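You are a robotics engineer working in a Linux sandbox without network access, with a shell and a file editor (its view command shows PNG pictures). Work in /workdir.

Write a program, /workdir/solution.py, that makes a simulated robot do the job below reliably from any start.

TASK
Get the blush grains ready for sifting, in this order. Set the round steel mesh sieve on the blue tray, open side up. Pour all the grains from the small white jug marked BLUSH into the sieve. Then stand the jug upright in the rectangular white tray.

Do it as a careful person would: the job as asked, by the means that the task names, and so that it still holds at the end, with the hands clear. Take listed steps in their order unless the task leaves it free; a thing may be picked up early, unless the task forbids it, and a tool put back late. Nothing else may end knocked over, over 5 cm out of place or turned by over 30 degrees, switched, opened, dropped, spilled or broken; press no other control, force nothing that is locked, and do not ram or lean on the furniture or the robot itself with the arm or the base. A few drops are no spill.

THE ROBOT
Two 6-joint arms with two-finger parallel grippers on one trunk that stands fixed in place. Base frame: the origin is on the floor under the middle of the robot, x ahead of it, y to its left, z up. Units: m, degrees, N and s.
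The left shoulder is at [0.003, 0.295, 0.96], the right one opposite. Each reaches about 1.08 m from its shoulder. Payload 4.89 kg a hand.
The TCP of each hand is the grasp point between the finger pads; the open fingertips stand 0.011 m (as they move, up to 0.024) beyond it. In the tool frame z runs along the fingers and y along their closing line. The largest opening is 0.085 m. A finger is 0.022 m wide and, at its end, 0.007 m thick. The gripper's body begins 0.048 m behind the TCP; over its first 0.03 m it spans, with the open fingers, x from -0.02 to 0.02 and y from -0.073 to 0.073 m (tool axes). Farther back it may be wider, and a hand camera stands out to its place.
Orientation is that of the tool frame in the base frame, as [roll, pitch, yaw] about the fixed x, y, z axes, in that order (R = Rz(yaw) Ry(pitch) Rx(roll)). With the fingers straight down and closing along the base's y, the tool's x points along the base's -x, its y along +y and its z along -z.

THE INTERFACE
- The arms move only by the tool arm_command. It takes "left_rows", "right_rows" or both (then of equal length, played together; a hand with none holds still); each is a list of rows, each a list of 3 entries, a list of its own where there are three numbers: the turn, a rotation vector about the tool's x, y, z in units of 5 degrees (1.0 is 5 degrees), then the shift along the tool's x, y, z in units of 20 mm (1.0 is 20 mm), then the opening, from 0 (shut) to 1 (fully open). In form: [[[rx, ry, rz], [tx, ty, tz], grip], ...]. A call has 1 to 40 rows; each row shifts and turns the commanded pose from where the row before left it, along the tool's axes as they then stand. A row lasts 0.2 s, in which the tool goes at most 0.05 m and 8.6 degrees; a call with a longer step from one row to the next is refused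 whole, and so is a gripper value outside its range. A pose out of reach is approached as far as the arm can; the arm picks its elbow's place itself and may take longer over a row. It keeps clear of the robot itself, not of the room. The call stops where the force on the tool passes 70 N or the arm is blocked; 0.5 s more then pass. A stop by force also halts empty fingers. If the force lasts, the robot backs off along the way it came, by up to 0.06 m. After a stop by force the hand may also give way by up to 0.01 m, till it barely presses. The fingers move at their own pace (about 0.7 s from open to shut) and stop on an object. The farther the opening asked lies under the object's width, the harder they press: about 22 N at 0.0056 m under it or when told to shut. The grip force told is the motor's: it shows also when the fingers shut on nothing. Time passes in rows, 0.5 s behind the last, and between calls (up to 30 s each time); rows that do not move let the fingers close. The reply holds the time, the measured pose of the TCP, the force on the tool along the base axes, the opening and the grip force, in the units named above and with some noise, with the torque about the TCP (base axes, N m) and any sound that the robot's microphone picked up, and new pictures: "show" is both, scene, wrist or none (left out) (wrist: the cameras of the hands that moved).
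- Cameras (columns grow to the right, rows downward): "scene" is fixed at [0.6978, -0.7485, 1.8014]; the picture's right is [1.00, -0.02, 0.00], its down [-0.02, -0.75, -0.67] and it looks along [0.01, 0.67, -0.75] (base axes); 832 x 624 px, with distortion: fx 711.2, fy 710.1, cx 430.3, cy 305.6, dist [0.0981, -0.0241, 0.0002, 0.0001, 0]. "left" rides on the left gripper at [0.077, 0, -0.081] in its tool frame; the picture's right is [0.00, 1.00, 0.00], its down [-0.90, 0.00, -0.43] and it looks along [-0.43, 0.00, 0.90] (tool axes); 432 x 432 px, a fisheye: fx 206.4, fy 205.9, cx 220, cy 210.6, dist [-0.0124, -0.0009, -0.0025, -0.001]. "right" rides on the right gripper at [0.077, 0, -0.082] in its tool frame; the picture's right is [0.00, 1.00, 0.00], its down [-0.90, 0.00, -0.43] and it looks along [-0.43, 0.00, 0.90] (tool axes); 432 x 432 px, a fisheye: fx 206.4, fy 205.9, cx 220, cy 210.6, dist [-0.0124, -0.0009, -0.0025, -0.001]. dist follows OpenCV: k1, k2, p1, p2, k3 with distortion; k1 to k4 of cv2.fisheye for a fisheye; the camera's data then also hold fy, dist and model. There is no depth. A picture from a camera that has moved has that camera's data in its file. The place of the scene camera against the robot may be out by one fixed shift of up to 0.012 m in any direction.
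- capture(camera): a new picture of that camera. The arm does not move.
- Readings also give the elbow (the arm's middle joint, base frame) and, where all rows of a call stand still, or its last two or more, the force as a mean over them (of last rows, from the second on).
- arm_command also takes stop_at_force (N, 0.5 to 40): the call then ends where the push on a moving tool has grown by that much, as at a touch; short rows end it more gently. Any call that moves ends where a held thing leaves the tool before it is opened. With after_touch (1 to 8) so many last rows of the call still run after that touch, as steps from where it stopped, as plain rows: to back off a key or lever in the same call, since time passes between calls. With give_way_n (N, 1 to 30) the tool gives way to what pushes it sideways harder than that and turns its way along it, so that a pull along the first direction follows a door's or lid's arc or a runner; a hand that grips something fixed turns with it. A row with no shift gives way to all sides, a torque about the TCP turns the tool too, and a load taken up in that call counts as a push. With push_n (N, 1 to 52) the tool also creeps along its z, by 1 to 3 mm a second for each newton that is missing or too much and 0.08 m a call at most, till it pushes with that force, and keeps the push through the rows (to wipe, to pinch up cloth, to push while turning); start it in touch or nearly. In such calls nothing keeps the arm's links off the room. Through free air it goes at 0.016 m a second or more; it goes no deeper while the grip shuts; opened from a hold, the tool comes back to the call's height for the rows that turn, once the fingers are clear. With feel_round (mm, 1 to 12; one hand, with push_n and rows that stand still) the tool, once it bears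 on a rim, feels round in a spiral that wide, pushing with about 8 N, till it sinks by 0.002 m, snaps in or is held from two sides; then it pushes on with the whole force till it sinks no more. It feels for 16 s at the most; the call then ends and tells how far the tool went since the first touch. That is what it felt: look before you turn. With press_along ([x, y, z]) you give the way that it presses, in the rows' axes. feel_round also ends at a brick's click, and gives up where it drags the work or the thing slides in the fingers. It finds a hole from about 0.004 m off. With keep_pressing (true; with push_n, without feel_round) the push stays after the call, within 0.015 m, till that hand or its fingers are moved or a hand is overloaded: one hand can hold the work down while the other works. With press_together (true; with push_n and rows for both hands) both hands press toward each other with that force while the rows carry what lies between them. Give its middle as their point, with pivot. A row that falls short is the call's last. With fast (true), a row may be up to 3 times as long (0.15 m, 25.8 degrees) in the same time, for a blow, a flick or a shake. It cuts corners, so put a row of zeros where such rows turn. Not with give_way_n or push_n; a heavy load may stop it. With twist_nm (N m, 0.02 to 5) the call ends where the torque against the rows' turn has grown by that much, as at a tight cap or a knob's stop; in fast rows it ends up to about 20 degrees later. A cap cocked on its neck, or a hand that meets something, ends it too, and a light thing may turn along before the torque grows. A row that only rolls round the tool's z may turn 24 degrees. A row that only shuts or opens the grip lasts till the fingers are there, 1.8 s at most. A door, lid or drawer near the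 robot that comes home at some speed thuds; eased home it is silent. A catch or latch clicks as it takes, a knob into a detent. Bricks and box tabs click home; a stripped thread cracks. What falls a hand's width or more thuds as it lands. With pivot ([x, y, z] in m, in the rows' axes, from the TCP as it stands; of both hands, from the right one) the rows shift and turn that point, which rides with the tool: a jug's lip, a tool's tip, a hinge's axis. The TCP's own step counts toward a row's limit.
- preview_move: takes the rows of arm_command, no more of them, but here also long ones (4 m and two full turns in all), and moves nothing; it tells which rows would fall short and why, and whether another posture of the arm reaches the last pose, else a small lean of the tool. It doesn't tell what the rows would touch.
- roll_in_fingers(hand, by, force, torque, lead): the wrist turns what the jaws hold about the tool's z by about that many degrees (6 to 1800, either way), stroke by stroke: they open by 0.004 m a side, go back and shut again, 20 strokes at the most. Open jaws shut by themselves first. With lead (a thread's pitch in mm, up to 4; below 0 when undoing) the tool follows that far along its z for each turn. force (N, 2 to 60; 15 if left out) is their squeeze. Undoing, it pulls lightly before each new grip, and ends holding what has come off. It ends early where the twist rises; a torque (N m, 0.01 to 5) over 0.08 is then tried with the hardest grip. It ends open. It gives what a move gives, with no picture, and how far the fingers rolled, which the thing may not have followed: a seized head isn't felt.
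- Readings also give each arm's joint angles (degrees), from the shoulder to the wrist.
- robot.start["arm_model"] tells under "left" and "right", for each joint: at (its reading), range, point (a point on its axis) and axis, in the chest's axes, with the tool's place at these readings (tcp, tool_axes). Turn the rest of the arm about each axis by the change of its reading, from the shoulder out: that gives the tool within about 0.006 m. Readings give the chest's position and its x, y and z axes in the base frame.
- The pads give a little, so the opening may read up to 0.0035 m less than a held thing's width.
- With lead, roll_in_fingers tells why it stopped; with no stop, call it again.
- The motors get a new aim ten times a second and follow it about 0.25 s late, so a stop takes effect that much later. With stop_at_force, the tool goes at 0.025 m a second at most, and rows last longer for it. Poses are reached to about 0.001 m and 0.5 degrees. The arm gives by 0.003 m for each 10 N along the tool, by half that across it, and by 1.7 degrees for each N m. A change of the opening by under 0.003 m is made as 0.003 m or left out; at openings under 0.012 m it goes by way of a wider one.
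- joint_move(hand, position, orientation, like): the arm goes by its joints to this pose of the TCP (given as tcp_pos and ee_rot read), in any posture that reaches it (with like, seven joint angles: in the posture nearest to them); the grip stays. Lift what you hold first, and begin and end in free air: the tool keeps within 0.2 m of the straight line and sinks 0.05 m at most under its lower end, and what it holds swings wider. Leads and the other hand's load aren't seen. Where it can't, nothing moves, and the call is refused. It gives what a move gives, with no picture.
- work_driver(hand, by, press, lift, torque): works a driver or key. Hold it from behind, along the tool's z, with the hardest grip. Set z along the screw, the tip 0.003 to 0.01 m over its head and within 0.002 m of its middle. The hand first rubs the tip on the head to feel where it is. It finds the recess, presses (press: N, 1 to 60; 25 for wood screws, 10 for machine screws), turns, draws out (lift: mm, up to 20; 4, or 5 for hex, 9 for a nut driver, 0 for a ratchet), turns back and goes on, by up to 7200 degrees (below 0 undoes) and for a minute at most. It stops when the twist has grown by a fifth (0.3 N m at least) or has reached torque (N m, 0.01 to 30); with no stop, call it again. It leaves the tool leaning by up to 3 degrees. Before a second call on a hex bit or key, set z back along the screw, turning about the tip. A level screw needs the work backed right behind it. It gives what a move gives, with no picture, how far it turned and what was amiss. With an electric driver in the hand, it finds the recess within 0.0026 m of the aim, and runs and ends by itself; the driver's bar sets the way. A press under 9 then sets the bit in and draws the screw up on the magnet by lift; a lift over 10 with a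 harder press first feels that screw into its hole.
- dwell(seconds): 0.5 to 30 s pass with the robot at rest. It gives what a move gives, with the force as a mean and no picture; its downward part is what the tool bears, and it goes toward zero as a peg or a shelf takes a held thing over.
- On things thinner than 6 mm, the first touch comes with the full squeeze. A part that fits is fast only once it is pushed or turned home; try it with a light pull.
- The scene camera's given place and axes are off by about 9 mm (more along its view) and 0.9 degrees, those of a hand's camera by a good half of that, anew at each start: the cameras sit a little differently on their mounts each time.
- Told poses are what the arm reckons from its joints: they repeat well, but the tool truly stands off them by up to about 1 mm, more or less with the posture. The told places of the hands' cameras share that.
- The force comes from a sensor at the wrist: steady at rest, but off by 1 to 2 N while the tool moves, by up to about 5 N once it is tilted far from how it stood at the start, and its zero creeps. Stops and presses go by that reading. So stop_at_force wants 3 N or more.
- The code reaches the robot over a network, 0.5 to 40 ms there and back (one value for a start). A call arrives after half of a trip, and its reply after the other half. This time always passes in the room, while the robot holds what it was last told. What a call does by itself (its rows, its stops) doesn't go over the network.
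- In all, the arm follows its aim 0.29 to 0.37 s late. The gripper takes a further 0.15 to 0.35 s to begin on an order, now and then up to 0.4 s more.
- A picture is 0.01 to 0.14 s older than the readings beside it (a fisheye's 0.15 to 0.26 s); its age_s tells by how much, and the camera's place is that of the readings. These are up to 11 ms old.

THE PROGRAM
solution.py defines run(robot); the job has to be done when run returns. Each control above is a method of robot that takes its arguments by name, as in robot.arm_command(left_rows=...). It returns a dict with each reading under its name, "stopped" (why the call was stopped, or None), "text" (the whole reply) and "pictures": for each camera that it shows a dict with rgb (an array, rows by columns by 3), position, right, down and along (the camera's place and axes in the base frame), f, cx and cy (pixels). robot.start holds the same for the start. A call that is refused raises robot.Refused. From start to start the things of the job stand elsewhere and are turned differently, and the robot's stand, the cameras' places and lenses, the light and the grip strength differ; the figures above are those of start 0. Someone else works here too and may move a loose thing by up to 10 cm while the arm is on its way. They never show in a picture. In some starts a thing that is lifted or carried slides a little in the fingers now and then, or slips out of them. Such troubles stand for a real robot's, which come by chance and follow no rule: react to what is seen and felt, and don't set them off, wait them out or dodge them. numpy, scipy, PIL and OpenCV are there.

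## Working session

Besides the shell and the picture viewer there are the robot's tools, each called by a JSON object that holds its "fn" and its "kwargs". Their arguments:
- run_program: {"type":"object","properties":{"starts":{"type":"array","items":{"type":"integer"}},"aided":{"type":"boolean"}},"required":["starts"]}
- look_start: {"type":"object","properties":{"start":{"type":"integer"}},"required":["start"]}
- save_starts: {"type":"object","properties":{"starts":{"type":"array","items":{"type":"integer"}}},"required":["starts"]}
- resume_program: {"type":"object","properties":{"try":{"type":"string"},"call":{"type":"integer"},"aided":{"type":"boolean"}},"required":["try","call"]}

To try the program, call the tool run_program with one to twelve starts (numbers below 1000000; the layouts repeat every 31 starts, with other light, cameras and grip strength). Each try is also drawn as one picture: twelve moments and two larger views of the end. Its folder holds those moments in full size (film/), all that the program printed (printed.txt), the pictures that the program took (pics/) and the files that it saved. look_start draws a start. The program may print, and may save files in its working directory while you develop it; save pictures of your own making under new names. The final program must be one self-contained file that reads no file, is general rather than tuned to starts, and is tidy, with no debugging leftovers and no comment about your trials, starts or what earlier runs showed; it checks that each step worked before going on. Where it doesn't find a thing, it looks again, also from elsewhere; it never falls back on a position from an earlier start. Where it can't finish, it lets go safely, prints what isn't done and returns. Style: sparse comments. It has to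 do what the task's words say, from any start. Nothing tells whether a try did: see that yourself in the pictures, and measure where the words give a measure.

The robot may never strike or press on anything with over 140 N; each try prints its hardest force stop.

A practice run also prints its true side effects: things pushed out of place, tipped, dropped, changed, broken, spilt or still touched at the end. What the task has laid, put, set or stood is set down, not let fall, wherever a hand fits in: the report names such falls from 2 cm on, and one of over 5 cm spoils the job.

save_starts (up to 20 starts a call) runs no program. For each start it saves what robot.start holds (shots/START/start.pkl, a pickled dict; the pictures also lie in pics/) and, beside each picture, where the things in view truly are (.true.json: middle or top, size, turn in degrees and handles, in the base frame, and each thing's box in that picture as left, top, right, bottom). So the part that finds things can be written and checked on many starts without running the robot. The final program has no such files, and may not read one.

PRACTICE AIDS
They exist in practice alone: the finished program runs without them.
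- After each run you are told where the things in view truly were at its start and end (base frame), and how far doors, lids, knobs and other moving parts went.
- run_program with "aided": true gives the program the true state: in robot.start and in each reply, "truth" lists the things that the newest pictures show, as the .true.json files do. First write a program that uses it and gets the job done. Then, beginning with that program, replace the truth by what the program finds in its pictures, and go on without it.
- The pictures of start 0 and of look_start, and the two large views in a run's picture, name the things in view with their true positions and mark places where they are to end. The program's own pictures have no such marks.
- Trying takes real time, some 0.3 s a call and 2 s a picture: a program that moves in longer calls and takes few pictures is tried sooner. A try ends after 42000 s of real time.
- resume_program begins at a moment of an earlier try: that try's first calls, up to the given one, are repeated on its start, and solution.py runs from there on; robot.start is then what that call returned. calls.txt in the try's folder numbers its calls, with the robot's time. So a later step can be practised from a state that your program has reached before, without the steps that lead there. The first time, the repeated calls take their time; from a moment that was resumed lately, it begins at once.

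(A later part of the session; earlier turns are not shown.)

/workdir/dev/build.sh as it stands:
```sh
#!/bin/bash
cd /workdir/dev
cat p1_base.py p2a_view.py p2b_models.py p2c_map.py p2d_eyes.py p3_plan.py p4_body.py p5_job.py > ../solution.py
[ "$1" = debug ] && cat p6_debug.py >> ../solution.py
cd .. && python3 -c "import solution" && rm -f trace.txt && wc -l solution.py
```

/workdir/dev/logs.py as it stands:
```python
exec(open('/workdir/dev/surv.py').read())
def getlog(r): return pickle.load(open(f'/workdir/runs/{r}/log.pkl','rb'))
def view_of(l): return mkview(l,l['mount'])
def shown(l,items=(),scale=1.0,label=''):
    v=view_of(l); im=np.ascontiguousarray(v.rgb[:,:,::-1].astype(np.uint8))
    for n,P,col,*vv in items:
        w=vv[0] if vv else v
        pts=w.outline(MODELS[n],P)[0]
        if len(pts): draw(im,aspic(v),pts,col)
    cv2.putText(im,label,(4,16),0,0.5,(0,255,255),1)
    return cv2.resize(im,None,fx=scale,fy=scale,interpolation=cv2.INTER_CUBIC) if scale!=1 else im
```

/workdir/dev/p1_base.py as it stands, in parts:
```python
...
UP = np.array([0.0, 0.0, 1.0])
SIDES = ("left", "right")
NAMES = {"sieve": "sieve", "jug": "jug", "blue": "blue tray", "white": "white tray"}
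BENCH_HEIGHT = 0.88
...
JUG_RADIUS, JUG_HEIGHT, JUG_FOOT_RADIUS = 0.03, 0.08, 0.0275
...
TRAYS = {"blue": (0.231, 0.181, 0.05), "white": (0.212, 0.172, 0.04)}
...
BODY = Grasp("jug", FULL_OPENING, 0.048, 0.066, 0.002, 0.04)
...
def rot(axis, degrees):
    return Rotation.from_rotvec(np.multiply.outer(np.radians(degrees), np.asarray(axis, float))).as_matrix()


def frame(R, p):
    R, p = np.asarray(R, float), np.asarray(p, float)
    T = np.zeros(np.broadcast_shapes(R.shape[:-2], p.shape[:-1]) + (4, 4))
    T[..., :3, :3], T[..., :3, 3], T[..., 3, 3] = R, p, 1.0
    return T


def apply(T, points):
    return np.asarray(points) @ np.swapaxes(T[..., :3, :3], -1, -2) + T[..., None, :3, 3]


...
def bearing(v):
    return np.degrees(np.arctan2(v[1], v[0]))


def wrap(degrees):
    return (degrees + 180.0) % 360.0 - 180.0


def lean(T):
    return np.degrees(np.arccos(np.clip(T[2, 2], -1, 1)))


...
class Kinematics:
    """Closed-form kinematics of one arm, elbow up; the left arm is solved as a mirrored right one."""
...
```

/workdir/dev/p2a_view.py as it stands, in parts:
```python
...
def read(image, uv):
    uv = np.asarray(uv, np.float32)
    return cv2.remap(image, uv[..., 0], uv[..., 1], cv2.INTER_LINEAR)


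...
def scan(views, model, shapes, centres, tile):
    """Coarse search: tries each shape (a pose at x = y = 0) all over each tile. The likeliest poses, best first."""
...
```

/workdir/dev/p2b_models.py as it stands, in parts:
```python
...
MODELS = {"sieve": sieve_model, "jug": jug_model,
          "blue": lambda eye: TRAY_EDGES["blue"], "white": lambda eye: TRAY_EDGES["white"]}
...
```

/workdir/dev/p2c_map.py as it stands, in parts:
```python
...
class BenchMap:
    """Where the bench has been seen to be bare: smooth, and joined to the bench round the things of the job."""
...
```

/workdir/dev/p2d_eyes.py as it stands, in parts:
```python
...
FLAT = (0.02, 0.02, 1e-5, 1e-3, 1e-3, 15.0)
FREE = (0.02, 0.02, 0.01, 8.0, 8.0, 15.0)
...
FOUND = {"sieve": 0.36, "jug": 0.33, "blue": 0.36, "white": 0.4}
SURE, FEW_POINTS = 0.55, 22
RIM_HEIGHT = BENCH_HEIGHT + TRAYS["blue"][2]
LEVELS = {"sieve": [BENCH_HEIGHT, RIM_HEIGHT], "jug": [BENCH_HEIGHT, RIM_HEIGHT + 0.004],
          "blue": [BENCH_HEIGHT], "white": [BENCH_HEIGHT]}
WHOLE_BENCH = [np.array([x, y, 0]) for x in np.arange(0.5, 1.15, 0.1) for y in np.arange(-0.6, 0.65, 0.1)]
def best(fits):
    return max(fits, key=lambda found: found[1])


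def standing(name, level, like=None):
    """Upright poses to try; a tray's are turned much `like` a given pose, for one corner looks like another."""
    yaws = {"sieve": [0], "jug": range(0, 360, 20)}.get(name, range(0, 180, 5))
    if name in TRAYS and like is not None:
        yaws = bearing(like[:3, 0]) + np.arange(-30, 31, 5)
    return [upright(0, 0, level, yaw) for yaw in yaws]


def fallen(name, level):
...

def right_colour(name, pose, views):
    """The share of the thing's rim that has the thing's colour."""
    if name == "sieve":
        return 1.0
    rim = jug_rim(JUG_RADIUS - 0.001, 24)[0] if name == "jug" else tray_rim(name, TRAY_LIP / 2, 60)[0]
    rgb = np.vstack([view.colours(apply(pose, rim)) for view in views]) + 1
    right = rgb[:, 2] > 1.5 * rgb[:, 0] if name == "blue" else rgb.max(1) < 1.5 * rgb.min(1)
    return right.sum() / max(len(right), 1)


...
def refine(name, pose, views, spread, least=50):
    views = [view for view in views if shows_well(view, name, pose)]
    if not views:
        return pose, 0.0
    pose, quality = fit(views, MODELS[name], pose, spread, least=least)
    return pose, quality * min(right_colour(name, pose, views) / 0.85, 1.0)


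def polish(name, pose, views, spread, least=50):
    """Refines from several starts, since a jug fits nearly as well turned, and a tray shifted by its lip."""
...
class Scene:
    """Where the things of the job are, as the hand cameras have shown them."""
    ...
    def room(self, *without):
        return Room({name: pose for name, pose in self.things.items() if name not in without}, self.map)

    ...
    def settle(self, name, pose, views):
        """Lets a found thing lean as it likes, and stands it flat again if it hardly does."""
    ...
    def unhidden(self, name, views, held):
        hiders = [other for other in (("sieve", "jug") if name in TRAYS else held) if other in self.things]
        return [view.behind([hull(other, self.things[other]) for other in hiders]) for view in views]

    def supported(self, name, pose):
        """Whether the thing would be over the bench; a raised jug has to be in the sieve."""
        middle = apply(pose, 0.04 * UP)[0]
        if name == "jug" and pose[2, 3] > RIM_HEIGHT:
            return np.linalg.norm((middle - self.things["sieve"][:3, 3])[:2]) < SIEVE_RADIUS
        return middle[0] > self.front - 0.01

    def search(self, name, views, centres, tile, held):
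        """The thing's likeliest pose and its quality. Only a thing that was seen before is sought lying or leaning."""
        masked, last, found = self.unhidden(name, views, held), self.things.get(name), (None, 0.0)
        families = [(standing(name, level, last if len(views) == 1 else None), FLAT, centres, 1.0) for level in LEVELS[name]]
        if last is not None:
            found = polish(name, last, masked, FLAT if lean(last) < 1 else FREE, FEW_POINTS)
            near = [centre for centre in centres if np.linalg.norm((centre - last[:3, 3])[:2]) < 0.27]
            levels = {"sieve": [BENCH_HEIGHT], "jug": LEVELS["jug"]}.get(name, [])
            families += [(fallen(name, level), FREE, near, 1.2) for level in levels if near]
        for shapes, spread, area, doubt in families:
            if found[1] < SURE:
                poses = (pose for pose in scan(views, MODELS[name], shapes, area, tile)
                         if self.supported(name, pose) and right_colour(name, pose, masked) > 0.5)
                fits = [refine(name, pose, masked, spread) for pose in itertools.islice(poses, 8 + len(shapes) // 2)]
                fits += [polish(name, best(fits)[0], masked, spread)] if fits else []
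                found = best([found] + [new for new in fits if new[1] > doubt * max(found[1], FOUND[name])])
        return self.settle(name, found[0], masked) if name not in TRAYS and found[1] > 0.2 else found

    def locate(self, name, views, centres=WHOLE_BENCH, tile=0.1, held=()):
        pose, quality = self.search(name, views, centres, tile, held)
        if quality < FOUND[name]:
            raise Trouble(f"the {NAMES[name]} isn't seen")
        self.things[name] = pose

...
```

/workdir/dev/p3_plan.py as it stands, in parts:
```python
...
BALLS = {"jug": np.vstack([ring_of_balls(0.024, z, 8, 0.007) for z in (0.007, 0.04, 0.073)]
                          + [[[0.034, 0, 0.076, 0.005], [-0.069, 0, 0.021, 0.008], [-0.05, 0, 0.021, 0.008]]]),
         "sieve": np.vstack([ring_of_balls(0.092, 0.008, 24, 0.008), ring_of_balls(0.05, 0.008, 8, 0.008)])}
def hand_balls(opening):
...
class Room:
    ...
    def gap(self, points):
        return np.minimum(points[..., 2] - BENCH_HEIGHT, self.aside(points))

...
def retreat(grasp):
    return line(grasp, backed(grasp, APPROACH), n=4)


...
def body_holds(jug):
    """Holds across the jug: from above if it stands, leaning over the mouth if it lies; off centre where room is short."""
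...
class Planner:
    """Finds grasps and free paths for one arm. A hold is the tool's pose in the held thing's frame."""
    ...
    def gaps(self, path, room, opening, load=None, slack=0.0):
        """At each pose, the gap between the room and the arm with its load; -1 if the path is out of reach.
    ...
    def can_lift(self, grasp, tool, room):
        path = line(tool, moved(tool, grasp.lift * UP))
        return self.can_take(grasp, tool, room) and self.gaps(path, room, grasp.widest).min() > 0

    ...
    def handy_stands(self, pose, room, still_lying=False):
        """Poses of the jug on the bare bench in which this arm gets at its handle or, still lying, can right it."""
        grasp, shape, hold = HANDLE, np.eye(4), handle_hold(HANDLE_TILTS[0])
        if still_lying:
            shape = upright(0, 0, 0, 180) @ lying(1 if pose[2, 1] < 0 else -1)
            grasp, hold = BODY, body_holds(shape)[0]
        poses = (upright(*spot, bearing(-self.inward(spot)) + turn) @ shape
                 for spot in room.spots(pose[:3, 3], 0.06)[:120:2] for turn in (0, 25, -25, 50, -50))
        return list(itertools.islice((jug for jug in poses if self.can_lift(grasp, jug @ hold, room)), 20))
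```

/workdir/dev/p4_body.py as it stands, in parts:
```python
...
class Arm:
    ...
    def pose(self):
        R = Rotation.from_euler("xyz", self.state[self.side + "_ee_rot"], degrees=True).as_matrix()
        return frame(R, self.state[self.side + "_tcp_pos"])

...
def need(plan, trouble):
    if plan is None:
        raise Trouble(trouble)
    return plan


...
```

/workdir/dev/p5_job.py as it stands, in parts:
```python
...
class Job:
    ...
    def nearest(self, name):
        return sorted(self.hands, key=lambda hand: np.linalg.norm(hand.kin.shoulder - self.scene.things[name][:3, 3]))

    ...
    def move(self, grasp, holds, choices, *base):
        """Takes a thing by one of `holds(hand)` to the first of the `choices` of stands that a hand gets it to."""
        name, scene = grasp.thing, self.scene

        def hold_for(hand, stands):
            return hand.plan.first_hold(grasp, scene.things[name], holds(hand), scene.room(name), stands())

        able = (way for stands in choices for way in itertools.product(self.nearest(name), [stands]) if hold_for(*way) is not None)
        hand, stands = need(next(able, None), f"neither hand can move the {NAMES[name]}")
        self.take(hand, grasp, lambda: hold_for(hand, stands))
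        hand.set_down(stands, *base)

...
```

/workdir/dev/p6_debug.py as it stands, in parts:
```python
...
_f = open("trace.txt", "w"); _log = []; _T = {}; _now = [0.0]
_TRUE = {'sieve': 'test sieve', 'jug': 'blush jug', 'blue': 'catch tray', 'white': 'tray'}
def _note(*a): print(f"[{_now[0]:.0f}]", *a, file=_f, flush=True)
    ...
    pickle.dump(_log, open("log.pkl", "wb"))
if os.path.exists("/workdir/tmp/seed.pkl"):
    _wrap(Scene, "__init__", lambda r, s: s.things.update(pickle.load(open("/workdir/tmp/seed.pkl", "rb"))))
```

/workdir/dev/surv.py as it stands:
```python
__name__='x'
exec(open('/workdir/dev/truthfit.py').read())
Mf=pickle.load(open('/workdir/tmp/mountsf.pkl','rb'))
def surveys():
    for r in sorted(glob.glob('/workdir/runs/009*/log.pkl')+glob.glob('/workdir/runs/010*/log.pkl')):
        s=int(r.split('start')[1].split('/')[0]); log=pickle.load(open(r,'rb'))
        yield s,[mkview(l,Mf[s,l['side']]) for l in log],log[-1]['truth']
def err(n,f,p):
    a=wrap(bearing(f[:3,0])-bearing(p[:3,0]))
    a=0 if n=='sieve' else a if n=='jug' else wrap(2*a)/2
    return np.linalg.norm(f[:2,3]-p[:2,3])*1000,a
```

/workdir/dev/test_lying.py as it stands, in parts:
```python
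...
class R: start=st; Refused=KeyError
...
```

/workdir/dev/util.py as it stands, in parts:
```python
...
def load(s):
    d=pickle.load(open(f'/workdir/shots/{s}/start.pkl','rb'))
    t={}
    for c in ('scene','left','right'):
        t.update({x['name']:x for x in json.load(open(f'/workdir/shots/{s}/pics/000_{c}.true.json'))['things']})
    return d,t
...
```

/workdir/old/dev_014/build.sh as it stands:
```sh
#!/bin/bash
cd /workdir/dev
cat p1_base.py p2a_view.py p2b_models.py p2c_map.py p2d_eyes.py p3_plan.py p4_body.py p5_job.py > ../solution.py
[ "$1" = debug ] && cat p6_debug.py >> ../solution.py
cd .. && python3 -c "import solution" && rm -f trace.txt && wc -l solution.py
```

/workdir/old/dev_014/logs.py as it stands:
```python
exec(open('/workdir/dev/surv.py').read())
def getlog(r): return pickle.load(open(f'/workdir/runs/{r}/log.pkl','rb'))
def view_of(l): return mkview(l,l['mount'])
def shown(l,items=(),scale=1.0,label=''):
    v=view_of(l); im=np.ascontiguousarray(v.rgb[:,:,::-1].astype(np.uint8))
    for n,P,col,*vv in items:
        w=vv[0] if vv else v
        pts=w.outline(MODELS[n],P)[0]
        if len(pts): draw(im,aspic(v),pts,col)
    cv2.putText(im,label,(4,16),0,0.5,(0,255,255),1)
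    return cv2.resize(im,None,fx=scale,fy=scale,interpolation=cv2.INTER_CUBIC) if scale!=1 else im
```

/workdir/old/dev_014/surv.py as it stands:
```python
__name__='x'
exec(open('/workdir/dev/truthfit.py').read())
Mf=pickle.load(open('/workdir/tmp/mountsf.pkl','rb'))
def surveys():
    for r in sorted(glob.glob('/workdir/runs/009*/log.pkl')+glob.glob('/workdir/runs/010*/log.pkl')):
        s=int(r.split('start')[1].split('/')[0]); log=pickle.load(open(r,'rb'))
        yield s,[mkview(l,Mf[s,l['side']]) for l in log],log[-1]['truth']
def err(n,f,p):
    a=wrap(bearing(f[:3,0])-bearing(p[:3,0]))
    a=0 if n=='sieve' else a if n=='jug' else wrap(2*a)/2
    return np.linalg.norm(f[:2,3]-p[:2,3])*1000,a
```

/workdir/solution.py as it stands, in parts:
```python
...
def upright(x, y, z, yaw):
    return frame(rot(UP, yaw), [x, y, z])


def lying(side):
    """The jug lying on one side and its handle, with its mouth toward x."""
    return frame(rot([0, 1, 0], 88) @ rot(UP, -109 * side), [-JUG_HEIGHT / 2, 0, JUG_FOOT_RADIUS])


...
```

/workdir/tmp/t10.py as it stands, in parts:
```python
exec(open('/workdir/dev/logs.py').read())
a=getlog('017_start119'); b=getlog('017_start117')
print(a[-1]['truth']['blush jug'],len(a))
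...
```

```bash
cd /workdir; cut -c1-170 runs/019_start108/trace.txt
```

```text
[0] SURVEY cpu 1
[248]   #5 search sieve x6 q 0.66 at [0.78, -0.033, 0.93] lean 0 | err [-0.0, 1.0, 0.0] yaw 0 truelean 0
[248]   #5 search jug x6 q 0.47 at [0.593, 0.299, 0.892] lean 23 | err [0.0, 1.0, 3.0] yaw 1 truelean 23
[248]   #5 search blue x6 q 0.58 at [0.78, -0.035, 0.88] lean 0 | err [-0.0, 0.0, 0.0] yaw -0 truelean 0
[248]   #5 search white x6 q 0.70 at [1.043, 0.082, 0.88] lean 0 | err [1.0, -1.0, 0.0] yaw -0 truelean 0
[269] take left jug0.125 open 0.0852
[275]   #6 search jug x1 q 0.75 at [0.593, 0.297, 0.891] lean 22 | err [0.0, -1.0, 2.0] yaw -0 truelean 23
[282]   #7 in hand jug q 0.74 moved [0.003, 1.425] at [0.59, 0.285, 0.89] lean 23 | err [1.0, -2.0, 0.0] yaw -1 truelean 23
[285]   #8 in hand jug q 0.73 moved [0.002, 1.757] at [0.588, 0.283, 1.014] lean 22 | err [-0.0, -2.0, 0.0] yaw -2 truelean 23
[285] pour left  open 0.0116
[285] TROUBLE the jug doesn't get to the sieve
[285] let_go left  open 0.0116
[288]   #9 in hand jug q 0.73 moved [0.0, 0.761] at [0.588, 0.283, 1.014] lean 22 | err [-0.0, -3.0, 0.0] yaw -1 truelean 23
[288] set_down left  open 0.0116
[290]   #10 in hand jug q 0.78 moved [0.001, 1.003] at [0.64, 0.282, 0.921] lean 1 | err [-0.0, -3.0, -0.0] yaw -0 truelean 4
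[294] STOP stopped in row 11 (left hand): the force on the tool changed by as much as was asked; the 
[294]   lowered True [-0.0, -0.0, -1.0] F [0.0, -1.1, -1.9]
[294] release left  open 0.0116
[299]   #11 search jug x1 q 0.76 at [0.639, 0.283, 0.88] lean 0 | err [1.0, -2.0, 0.0] yaw -0 truelean 0
[301] let_go right  open 0.0848
[301] SURVEY cpu 19
[336]   #17 search sieve x6 q 0.65 at [0.78, -0.034, 0.93] lean 0 | err [-0.0, 0.0, 0.0] yaw 0 truelean 0
[336]   #17 search jug x6 q 0.46 at [0.638, 0.284, 0.88] lean 0 | err [-0.0, -1.0, 0.0] yaw -0 truelean 0
[336]   #17 search blue x6 q 0.58 at [0.78, -0.035, 0.88] lean 0 | err [-0.0, -0.0, 0.0] yaw -0 truelean 0
[336]   #17 search white x6 q 0.69 at [1.043, 0.082, 0.88] lean 0 | err [1.0, -1.0, 0.0] yaw -0 truelean 0
[359] take left jug0.125 open 0.0852
[365]   #18 search jug x1 q 0.74 at [0.639, 0.283, 0.88] lean 0 | err [1.0, -2.0, 0.0] yaw -1 truelean 0
[372]   #19 in hand jug q 0.83 moved [0.001, 0.535] at [0.639, 0.284, 0.881] lean 0 | err [0.0, -1.0, 0.0] yaw -0 truelean 0
[375]   #20 in hand jug q 0.83 moved [0.001, 0.718] at [0.639, 0.283, 1.005] lean 1 | err [0.0, -2.0, 0.0] yaw -0 truelean 0
[375] pour left  open 0.0116
[386]   #21 in hand jug q 0.73 moved [0.006, 2.865] at [0.867, -0.0, 1.03] lean 72 | err [-1.0, -1.0, 0.0] yaw -4 truelean 73
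[386]   #21 search sieve x1 q 0.75 at [0.78, -0.034, 0.93] lean 0 | err [-0.0, -0.0, 0.0] yaw 0 truelean 0
[400]   #22 in hand jug q 0.66 moved [0.001, 0.329] at [0.872, 0.001, 1.035] lean 75 | err [-1.0, -2.0, 1.0] yaw -4 truelean 75
[400]   grains 0.000
[400] set_down left  open 0.0116
[410]   #23 in hand jug q 0.58 moved [0.001, 0.35] at [1.061, 0.073, 0.959] lean 0 | err [-0.0, -1.0, 1.0] yaw -1 truelean 0
[410]   #23 search white x1 q 0.79 at [1.042, 0.083, 0.88] lean 0 | err [0.0, -0.0, 0.0] yaw -0 truelean 0
[415] STOP stopped in row 10 (left hand): the force on the tool changed by as much as was asked; the 
[415]   lowered True [-0.0, 1.0, 1.0] F [0.2, -1.9, -1.2]
[415] release left  open 0.0116
[420]   #24 search jug x1 q 0.55 at [1.061, 0.075, 0.884] lean 0 | err [0.0, -2.0, 0.0] yaw 3 truelean 0
[423]   #25 search sieve x1 q 0.79 at [0.779, -0.035, 0.93] lean 0 | err [-1.0, -1.0, 0.0] yaw 0 truelean 0
[423]   #25 search blue x1 q 0.75 at [0.78, -0.036, 0.88] lean 0 | err [-0.0, -1.0, -0.0] yaw -0 truelean 0
[423]   grains 0.090
[429] END cpu 38
```

View /workdir/runs/019_start108/film.png

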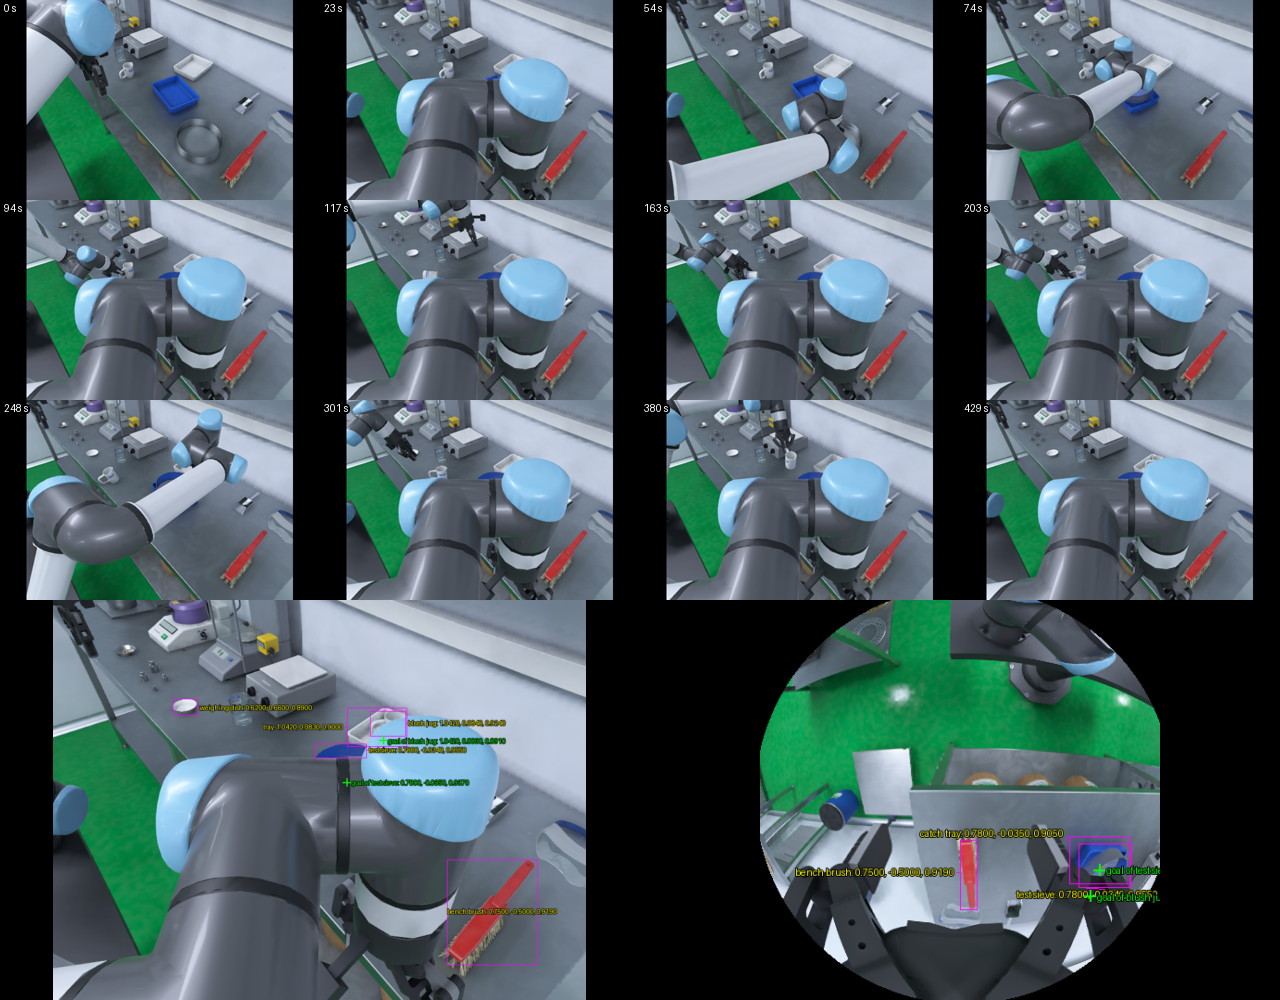

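```bash
cd /workdir; rm -f tmp/seed.pkl; cat > tmp/t12.py <<'E'
exec(open('/workdir/dev/logs.py').read())
def rep(tag,P,q,l):
    t=l['truth']['blush jug']; print(tag,round(q,2),((apply(P,[-.0195,0,.04])[0]-t['centre'])*1000).round(),round(wrap(bearing(P[:3,0])-t['yaw'])),round(lean(P)),t['tilt'],P[2,3].round(3),'roll',round(bearing(-P[2,:3])),round(time.time()-t0,1))
def propped(level):
    centred=frame(np.eye(3),-JUG_HEIGHT/2*UP)
    return [frame(rot(UP,yaw)@rot([0,1,0],tilt)@rot(UP,roll),level*UP)@centred for yaw in range(0,360,20) for tilt in (45,70,95) for roll in (180,120,-120,0)]
log=getlog('017_start119')
print(log[21]['truth']['blush jug'])
for k in (21,28,35,42):
    views=[view_of(l) for l in log[k-5:k+1]]
    last=log[21]['things']['jug']
    near=[c for c in WHOLE_BENCH if np.linalg.norm((c-last[:3,3])[:2])<0.27]
    for lev in (0.05,0.065):
        t0=time.time(); shapes=propped(BENCH_HEIGHT+lev)
        poses=(p for p in scan(views,MODELS['jug'],shapes,near,0.1) if right_colour('jug',p,views)>0.5)
        fits=[refine('jug',p,views,FREE) for p in itertools.islice(poses,8+len(shapes)//2)]
        fits+= [polish('jug',best(fits)[0],views,FREE)]
        P,q=best(fits); rep(f'{k} {lev}',P,q,log[k])
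E
python3 tmp/t12.py
```

```text
{'name': 'blush jug', 'centre': [0.916, 0.044, 0.928], 'size': [0.115, 0.06, 0.08], 'yaw': 60.0, 'tilt': 87, 'foot_top_z': [0.862, 0.994], 'handles': [[0.906, 0.019, 0.886]]}
21 0.05 0.48 [1. 1. 4.] 5 85 87 0.944 roll -147 13.1
21 0.065 0.48 [1. 1. 4.] 5 85 87 0.944 roll -147 14.6
28 0.05 0.39 [1. 0. 2.] 3 86 87 0.943 roll -147 12.1
28 0.065 0.4 [ 1.  2. -0.] 1 88 87 0.944 roll -152 11.7
35 0.05 0.45 [ 2.  0. -1.] 0 88 87 0.944 roll -154 12.8
35 0.065 0.45 [2. 0. 1.] 3 87 87 0.943 roll -150 13.7
42 0.05 0.44 [1. 0. 1.] 6 85 87 0.943 roll -151 12.2
42 0.065 0.44 [1. 0. 1.] 6 85 87 0.943 roll -151 11.7
```

```bash
cd /workdir; mkdir -p old/c9 && cp dev/p*.py old/c9/; python3 - <<'E'
p='dev/p2d_eyes.py'; s=open(p).read()
s=s.replace('''def right_colour(name, pose, views):''','''def propped():
    """Poses of the jug fallen against a tray's rim."""
    ways = itertools.product(range(0, 360, 20), (45, 70, 95), (0, 120, 180, 240))
    turns = np.array([rot(UP, yaw) @ rot([0, 1, 0], tilt) @ rot(UP, roll) for yaw, tilt, roll in ways])
    return list(frame(turns, RIM_HEIGHT * UP - JUG_HEIGHT / 2 * turns[:, :, 2]))


def right_colour(name, pose, views):''')
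s=s.replace('''        middle = apply(pose, 0.04 * UP)[0]
        if name == "jug" and pose[2, 3] > RIM_HEIGHT:''','''        middle = apply(pose, 0.04 * UP)[0]
        if name == "jug" and middle[2] > RIM_HEIGHT + 0.02:''')
old=s[s.index('    def search(self'):s.index('    def locate(self')]
new='''    def guesses(self, name, views, centres):
        """Yields sets of poses to try: (shapes, places, spread of the fit, the quality that makes them needless)."""
        last = self.things.get(name)
        for level in LEVELS[name]:
            yield standing(name, level, last if len(views) == 1 else None), centres, FLAT, SURE
        if last is None or name in TRAYS:
            return
        near = [centre for centre in centres if np.linalg.norm((centre - last[:3, 3])[:2]) < 0.27]
        for level in LEVELS[name] if name == "jug" else [BENCH_HEIGHT]:
            yield fallen(name, level), near, FREE, SURE
        if name == "jug" and len(views) > 1:
            yield propped(), near, FREE, FOUND[name]

    def search(self, name, views, centres, tile, held):
        """The thing's likeliest pose and its quality. Only a thing that was seen before is sought lying or leaning."""
        masked, last, found = self.unhidden(name, views, held), self.things.get(name), (None, 0.0)
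        if last is not None:
            found = polish(name, last, masked, FLAT if lean(last) < 1 else FREE, FEW_POINTS)
        for shapes, places, spread, enough in self.guesses(name, views, centres):
            if found[1] < enough:
                poses = (pose for pose in scan(views, MODELS[name], shapes, places, tile)
                         if self.supported(name, pose) and right_colour(name, pose, masked) > 0.5)
                fits = [refine(name, pose, masked, spread) for pose in itertools.islice(poses, 8 + len(shapes) // 2)]
                fits += [polish(name, best(fits)[0], masked, spread)] if fits else []
                bar = max(found[1], FOUND[name]) * (1.0 if spread is FLAT else 1.2)
                found = best([found] + [new for new in fits if new[1] > bar])
        return self.settle(name, found[0], masked) if name not in TRAYS and found[1] > 0.2 else found

'''
s=s.replace(old,new)
open(p,'w').write(s)

p='dev/p5_job.py'; s=open(p).read()
s=s.replace('''        able = (way for stands in choices for way in itertools.product(self.nearest(name), [stands]) if hold_for(*way) is not None)
        hand, stands = need(next(able, None), f"neither hand can move the {NAMES[name]}")
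''','''        ways = ((hand, stands) for stands in choices for hand in self.nearest(name))
        able = (way for way in ways if hold_for(*way) is not None)
        hand, stands = need(next(able, None), f"neither hand can move the {NAMES[name]}")
''')
open(p,'w').write(s)
import pickle
log=pickle.load(open('/workdir/runs/017_start119/log.pkl','rb'))
pickle.dump(log[16]['things'],open('/workdir/tmp/seed.pkl','wb')); print({k:v[:3,3].round(3) for k,v in log[16]['things'].items()})
E
dev/build.sh debug; python3 tmp/t11.py; awk '$2>130 && $2<160' runs/017_start119/calls.txt
```

```text
{'sieve': array([0.745, 0.035, 0.93 ]), 'jug': array([0.926, 0.144, 0.88 ]), 'blue': array([0.747, 0.037, 0.88 ]), 'white': array([1.001, 0.135, 0.88 ])}
1477 solution.py
016_start108 18 0.46 [-1.  2.  4.] -2 91 88 16.2
016_start108 32 0.49 [0. 1. 2.] 0 23 23 15.2
016_start108 39 0.46 [1. 1. 3.] 0 23 23 12.9
016_start108 46 0.46 [-1. -0. -3.] -1 24 23 14.1
016_start108 53 0.44 [-2.  1.  2.] 1 20 23 15.4
016_start108 60 0.53 [ 0. -0.  1.] 1 23 23 14.8
016_start108 67 0.52 [-1. -1. -1.] 1 24 23 12.6
016_start110 20 0.55 [-1.  1. -0.] -1 87 88 19.5
016_start110 28 0.58 [-1.  2.  2.] 0 87 88 17.3
016_start110 36 0.56 [-1.  2.  2.] -1 87 88 1.2
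015_start93 19 0.46 [-2. -1.  3.] 1 86 88 16.4
015_start99 24 0.45 [-1.  1.  2.] 0 87 88 19.1
014_start87 21 0.56 [ 1. -1.  2.] 0 89 88 21.5
near 33 0.43 [ 1. -1. -0.] -1 23 23 5.9
near 40 0.42 [ 1. -1.  3.] 0 23 23 7.4
near 47 0.43 [ 0. -2. -3.] 3 24 23 5.6
near 54 0.41 [ 1. -1.  3.] -1 23 23 5.6
near 61 0.69 [ 0. -4.  5.] -1 22 23 1.5
near 68 0.51 [-0. -2.  8.] -2 23 23 2.3
49 133.1 s arm_command
50 138.3 s arm_command
51 139.9 s arm_command
52 141.0 s dwell
53 142.6 s arm_command
54 144.6 s dwell
55 146.4 s arm_command
56 147.7 s arm_command
57 153.9 s arm_command
58 153.9 s capture
59 156.7 s arm_command
60 156.7 s capture
```

{"fn": "resume_program", "kwargs": {"try": "017_start119", "call": 56, "aided": true}}

```text
start 119: the program ran to its end; ended at 519 s after 84 calls; force stops 0; side effects: blush jug tipped; blush jug was dropped, not set down; picture: runs/020_start119/film.png
truly, at the start (base frame, m): test sieve middle [0.639, -0.265, 0.905], turned 53.0 degrees; catch tray middle [0.745, 0.037, 0.905], turned -85.0 degrees; blush jug middle [0.72, 0.245, 0.92], turned -38.0 degrees; tray middle [1.0, 0.135, 0.9], turned -127.0 degrees; bench brush middle [0.749, -0.45, 0.919], turned -175.0 degrees
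truly, at the end (base frame, m): test sieve middle [0.745, 0.036, 0.955], turned 60.0 degrees; catch tray middle [0.745, 0.037, 0.905], turned -85.0 degrees; blush jug middle [0.916, 0.044, 0.928], turned 60.0 degrees; tray middle [1.0, 0.134, 0.9], turned -126.0 degrees; beaker middle [0.688, 0.52, 0.925], turned -172.0 degrees; bench brush middle [0.749, -0.45, 0.919], turned -175.0 degrees; weighing dish middle [0.62, 0.71, 0.89], turned 180.0 degrees
truly, parts that move: stirrer plate stir dial turns from 0 (shut) to 180 (open) degrees: 0 at the start, 0 to 0 on the way, 0 at the end; stirrer plate heat dial turns from 270 (shut) to 0 (open) degrees: 270 at the start, 270 to 270 on the way, 270 at the end
Trouble: neither hand can move the jug
Trouble: neither hand can move the jug
Trouble: neither hand can move the jug
Trouble: neither hand can move the jug
Trouble: neither hand can move the jug
Trouble: neither hand can move the jug
Not done: the jug isn't poured out; no grains were seen in the sieve; the jug doesn't stand in the white tray
```

```bash
cd /workdir; grep "search jug" runs/020_start119/trace.txt | cut -c1-140; cat > tmp/t13.py <<'E'
exec(open('/workdir/dev/logs.py').read())
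log=getlog('020_start119')
things=dict(log[6]['things']); views=[view_of(l) for l in log[:6]]
start=pickle.load(open(glob.glob('/workdir/shots/*/start.pkl')[0],'rb'))
sc=Scene(); sc.things=things; sc.map=BenchMap(views,things); room=sc.room('jug'); jug=things['jug']
print(jug.round(2))
for side in SIDES:
    pl=Planner(Kinematics(start,side))
    for i,h in enumerate(body_holds(jug)[:14]):
        T=jug@h
        g=pl.gaps(retreat(T),room,BODY.opening)
        b=hand_balls(BODY.opening); gg=room.gap(apply(T,b[:,:3]))-b[:,3]
        print(side,i,'z',T[:3,2].round(2),'gap',g.min().round(4),'hand',gg.min().round(4),gg.argmin(),'lift',pl.can_lift(BODY,T,room))
ims=[shown(l,[('jug',jug,(0,0,255))]) for l in log[:6]]
cv2.imwrite('/workdir/tmp/a.png',np.vstack([np.hstack(ims[:3]),np.hstack(ims[3:])]))
E
python3 tmp/t13.py
```

```text
[184]   #5 search jug x6 q 0.46 at [0.887, 0.075, 0.944] lean 84 | err [1.0, 1.0, 3.0] yaw 7 truelean 87
[254]   #11 search jug x6 q 0.38 at [0.889, 0.074, 0.944] lean 90 | err [3.0, 2.0, -3.0] yaw -3 truelean 87
[314]   #17 search jug x6 q 0.46 at [0.889, 0.074, 0.944] lean 88 | err [2.0, 0.0, -0.0] yaw 0 truelean 87
[378]   #23 search jug x6 q 0.44 at [0.888, 0.075, 0.943] lean 85 | err [1.0, 0.0, 2.0] yaw 4 truelean 87
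[435]   #29 search jug x6 q 0.36 at [0.887, 0.074, 0.944] lean 85 | err [1.0, -0.0, 3.0] yaw 6 truelean 87
[493]   #35 search jug x6 q 0.46 at [0.889, 0.074, 0.944] lean 89 | err [2.0, 0.0, -0.0] yaw -0 truelean 87
[[ 0.2  -0.51  0.84  0.89]
 [ 0.48 -0.7  -0.54  0.08]
 [ 0.86  0.51  0.1   0.94]
 [ 0.    0.    0.    1.  ]]
left 0 z [-0.47  0.3  -0.83] gap -1.0 hand 0.0255 4 lift False
left 1 z [-0.47  0.3  -0.83] gap -1.0 hand 0.0255 0 lift False
left 2 z [-0.35  0.22 -0.91] gap -1.0 hand 0.0257 4 lift False
left 3 z [-0.35  0.22 -0.91] gap -1.0 hand 0.0257 0 lift False
left 4 z [-0.59  0.38 -0.72] gap -1.0 hand 0.0253 4 lift False
left 5 z [-0.59  0.38 -0.72] gap -1.0 hand 0.0253 0 lift False
left 6 z [-0.21  0.13 -0.97] gap -1.0 hand 0.0258 4 lift False
left 7 z [-0.21  0.13 -0.97] gap -1.0 hand 0.0258 0 lift False
left 8 z [ 0.08 -0.05 -0.99] gap -1.0 hand 0.0261 4 lift False
left 9 z [ 0.08 -0.05 -0.99] gap -1.0 hand 0.0261 0 lift False
left 10 z [ 0.3  -0.19 -0.94] gap 0.0259 hand 0.0259 2 lift True
left 11 z [ 0.3  -0.19 -0.94] gap 0.0117 hand 0.0117 17 lift True
left 12 z [ 0.55 -0.35 -0.76] gap -0.0017 hand -0.0017 14 lift False
left 13 z [ 0.55 -0.35 -0.76] gap -0.0127 hand -0.0115 17 lift False
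right 0 z [-0.47  0.3  -0.83] gap -1.0 hand 0.0255 4 lift False
right 1 z [-0.47  0.3  -0.83] gap -1.0 hand 0.0255 0 lift False
right 2 z [-0.35  0.22 -0.91] gap -1.0 hand 0.0257 4 lift False
right 3 z [-0.35  0.22 -0.91] gap -1.0 hand 0.0257 0 lift False
right 4 z [-0.59  0.38 -0.72] gap -1.0 hand 0.0253 4 lift False
right 5 z [-0.59  0.38 -0.72] gap -1.0 hand 0.0253 0 lift False
right 6 z [-0.21  0.13 -0.97] gap -1.0 hand 0.0258 4 lift False
right 7 z [-0.21  0.13 -0.97] gap -1.0 hand 0.0258 0 lift False
right 8 z [ 0.08 -0.05 -0.99] gap -1.0 hand 0.0261 4 lift False
right 9 z [ 0.08 -0.05 -0.99] gap -1.0 hand 0.0261 0 lift False
right 10 z [ 0.3  -0.19 -0.94] gap -1.0 hand 0.0259 2 lift False
right 11 z [ 0.3  -0.19 -0.94] gap -1.0 hand 0.0117 17 lift False
right 12 z [ 0.55 -0.35 -0.76] gap -1.0 hand -0.0017 14 lift False
right 13 z [ 0.55 -0.35 -0.76] gap -1.0 hand -0.0115 17 lift False
```

View /workdir/tmp/a.png

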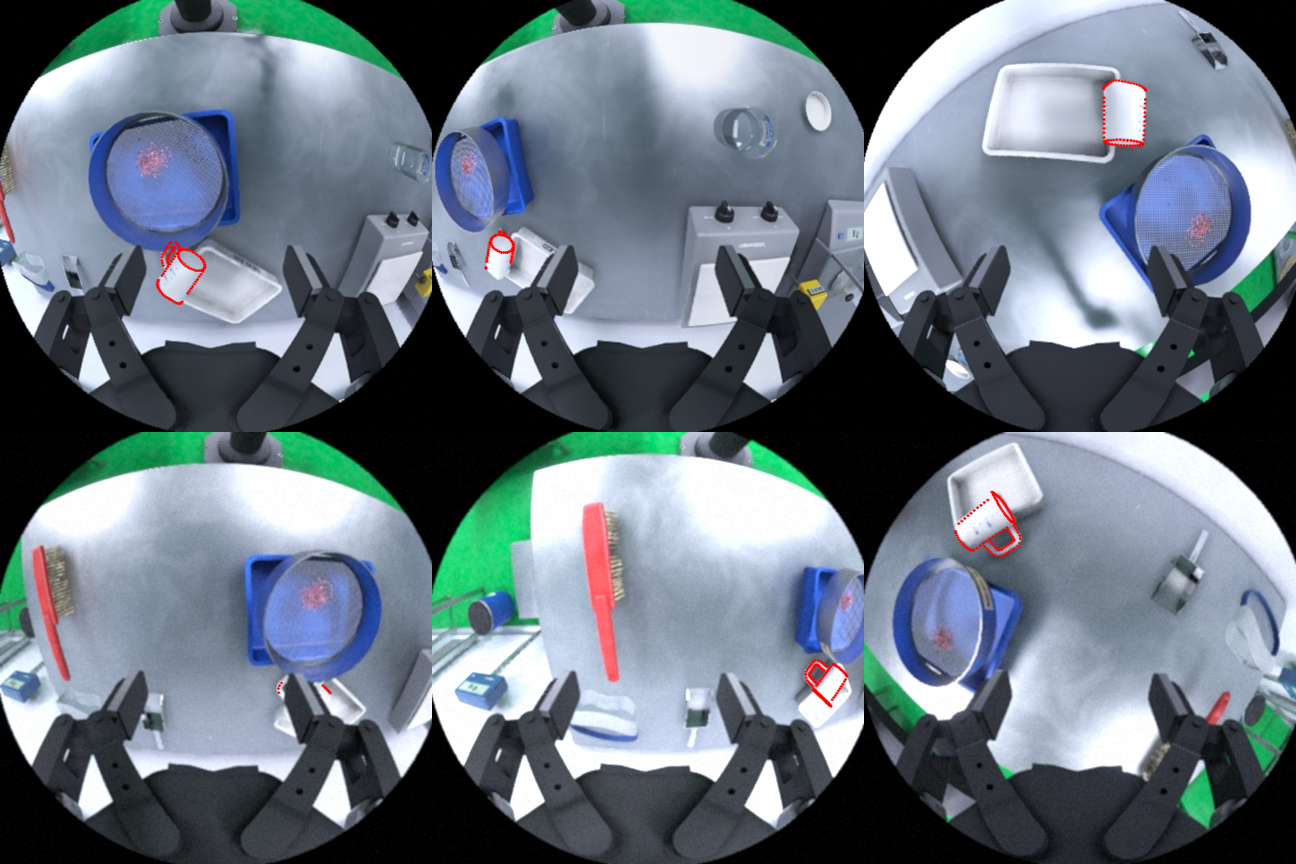

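```bash
cd /workdir; python3 - <<'E'
p='dev/p3_plan.py'; s=open(p).read()
old='''            shape = upright(0, 0, 0, 180) @ lying(1 if pose[2, 1] < 0 else -1)
'''
new='''            R = rot(UP, 180 - bearing(pose[:3, 2])) @ pose[:3, :3]
            shape = frame(R, [JUG_HEIGHT / 2, 0, (BALLS["jug"][:, 3] - BALLS["jug"][:, :3] @ R[2]).max()])
'''
assert old in s
s=s.replace(old,new); open(p,'w').write(s)
E
cat dev/test_lying.py; dev/build.sh debug; cp solution.py tmp/sol_dbg.py; time python3 dev/test_lying.py 120 | tail -12
```

```text
exec(open('/workdir/dev/logs.py').read())
import multiprocessing as mp
st=pickle.load(open(glob.glob('/workdir/shots/0/start.pkl')[0],'rb'))
S=pickle.load(open('/workdir/tmp/scenes.pkl','rb'))
class R: start=st; Refused=KeyError
def one(a):
    s,seed=a; rng=np.random.default_rng(seed*1000+s)
    job=Job(R); sc=job.scene; sc.things=dict(S[s][0]); sc.map=BenchMap.__new__(BenchMap); sc.map.__dict__.update(S[s][1])
    sc.things['sieve']=sc.seats()[0]; home=sc.things['jug'][:3,3]; room=sc.room('jug')
    for _ in range(300):
        P=moved(frame(rot(UP,rng.uniform(0,360))@rot([0,1,0],88)@rot(UP,rng.choice([109,-109])),(BENCH_HEIGHT+JUG_FOOT_RADIUS)*UP),np.r_[home[:2]+rng.normal(size=2)*0.08,0])
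        pts=apply(P,BALLS['jug'][:,:3])
        if (room.aside(pts)-BALLS['jug'][:,3]).min()>0.002 and pts[:,0].min()>sc.map.front-0.01: break
    sc.things['jug']=P; steps=[]; t0=time.time()
    class Stop(Exception): pass
    def take(h,grasp,choose):
        if grasp is HANDLE: raise Stop
        h.grasp,h.hold=grasp,choose(); h.at=moved(sc.things['jug']@h.hold,grasp.lift*UP)
    def set_down(h,stands,*b):
        path,stand=need(h.plan.route(h.grasp,h.at,h.hold,h.room(),stands()),'no route'); sc.things['jug']=stand; steps.append(h.side[0])
    Hand.grip,Hand.set_down,Hand.park,Hand.lift=take,set_down,lambda h:None,lambda h:None
    res='loop'
    try:
        for _ in range(4): job.serve_jug()
    except Stop: res='ok'
    except Trouble as t: res='FAIL '+str(t)[:25]
    c=apply(P,[0,0,.04])[0]
    return s,seed,res,''.join(steps),c[:2].round(2).tolist(),round(bearing(P[:3,2])),round(float(room.aside(c[None])[0]),3),round(time.time()-t0)
import builtins; sys.modules['x']=sys.modules['__main__']
with mp.Pool(os.cpu_count()) as p: out=p.map(one,[(s,k) for s in S for k in range(int(sys.argv[1]))],1)
print(collections.Counter((o[2],len(o[3])) for o in out),'max time',max(o[-1] for o in out))
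for o in out:
    if o[2]!='ok': print(o)
1478 solution.py
Still running in the background as job /tmp/bash_jobs.1000/2877a111a0c1 (pid 7496).
```

{"fn": "resume_program", "kwargs": {"try": "017_start119", "call": 56, "aided": true}}

```text
start 119: the program ran to its end; ended at 1313 s after 302 calls; force stops 0; side effects: blush jug tipped; picture: runs/021_start119/film.png
truly, at the start (base frame, m): test sieve middle [0.639, -0.265, 0.905], turned 53.0 degrees; catch tray middle [0.745, 0.037, 0.905], turned -85.0 degrees; blush jug middle [0.72, 0.245, 0.92], turned -38.0 degrees; tray middle [1.0, 0.135, 0.9], turned -127.0 degrees; bench brush middle [0.749, -0.45, 0.919], turned -175.0 degrees
truly, at the end (base frame, m): test sieve middle [0.745, 0.036, 0.955], turned 60.0 degrees; catch tray middle [0.745, 0.037, 0.905], turned -85.0 degrees; blush jug middle [0.909, 0.014, 0.902], turned 54.0 degrees; tray middle [1.004, 0.139, 0.9], turned -126.0 degrees; beaker middle [0.688, 0.52, 0.925], turned -172.0 degrees; bench brush middle [0.749, -0.45, 0.919], turned -175.0 degrees; weighing dish middle [0.62, 0.71, 0.89], turned 180.0 degrees
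truly, parts that move: stirrer plate stir dial turns from 0 (shut) to 180 (open) degrees: 0 at the start, 0 to 0 on the way, 0 at the end; stirrer plate heat dial turns from 270 (shut) to 0 (open) degrees: 270 at the start, 270 to 270 on the way, 270 at the end
Trouble: no way is free to set the jug down
Trouble: no way is free to set the jug down
Trouble: no way is free to set the jug down
Trouble: the jug can't be taken as it is
Trouble: neither hand can move the jug
Trouble: neither hand can move the jug
Trouble: no way is free to set the jug down
Trouble: the left arm stopped in row 5 (left hand): the held thing left the tool; the commanded pose is now the measured one
Trouble: the left arm stopped in row 4 (left hand): the held thing left the tool; the commanded pose is now the measured one
Trouble: the left arm stopped in row 5 (left hand): the held thing left the tool; the commanded pose is now the measured one
Trouble: neither hand can move the jug
Trouble: neither hand can move the jug
Trouble: neither hand can move the jug
Trouble: neither hand can move the jug
Trouble: neither hand can move the jug
Trouble: neither hand can move the jug
Not done: the jug isn't poured out; no grains were seen in the sieve; the jug doesn't stand in the white tray
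```

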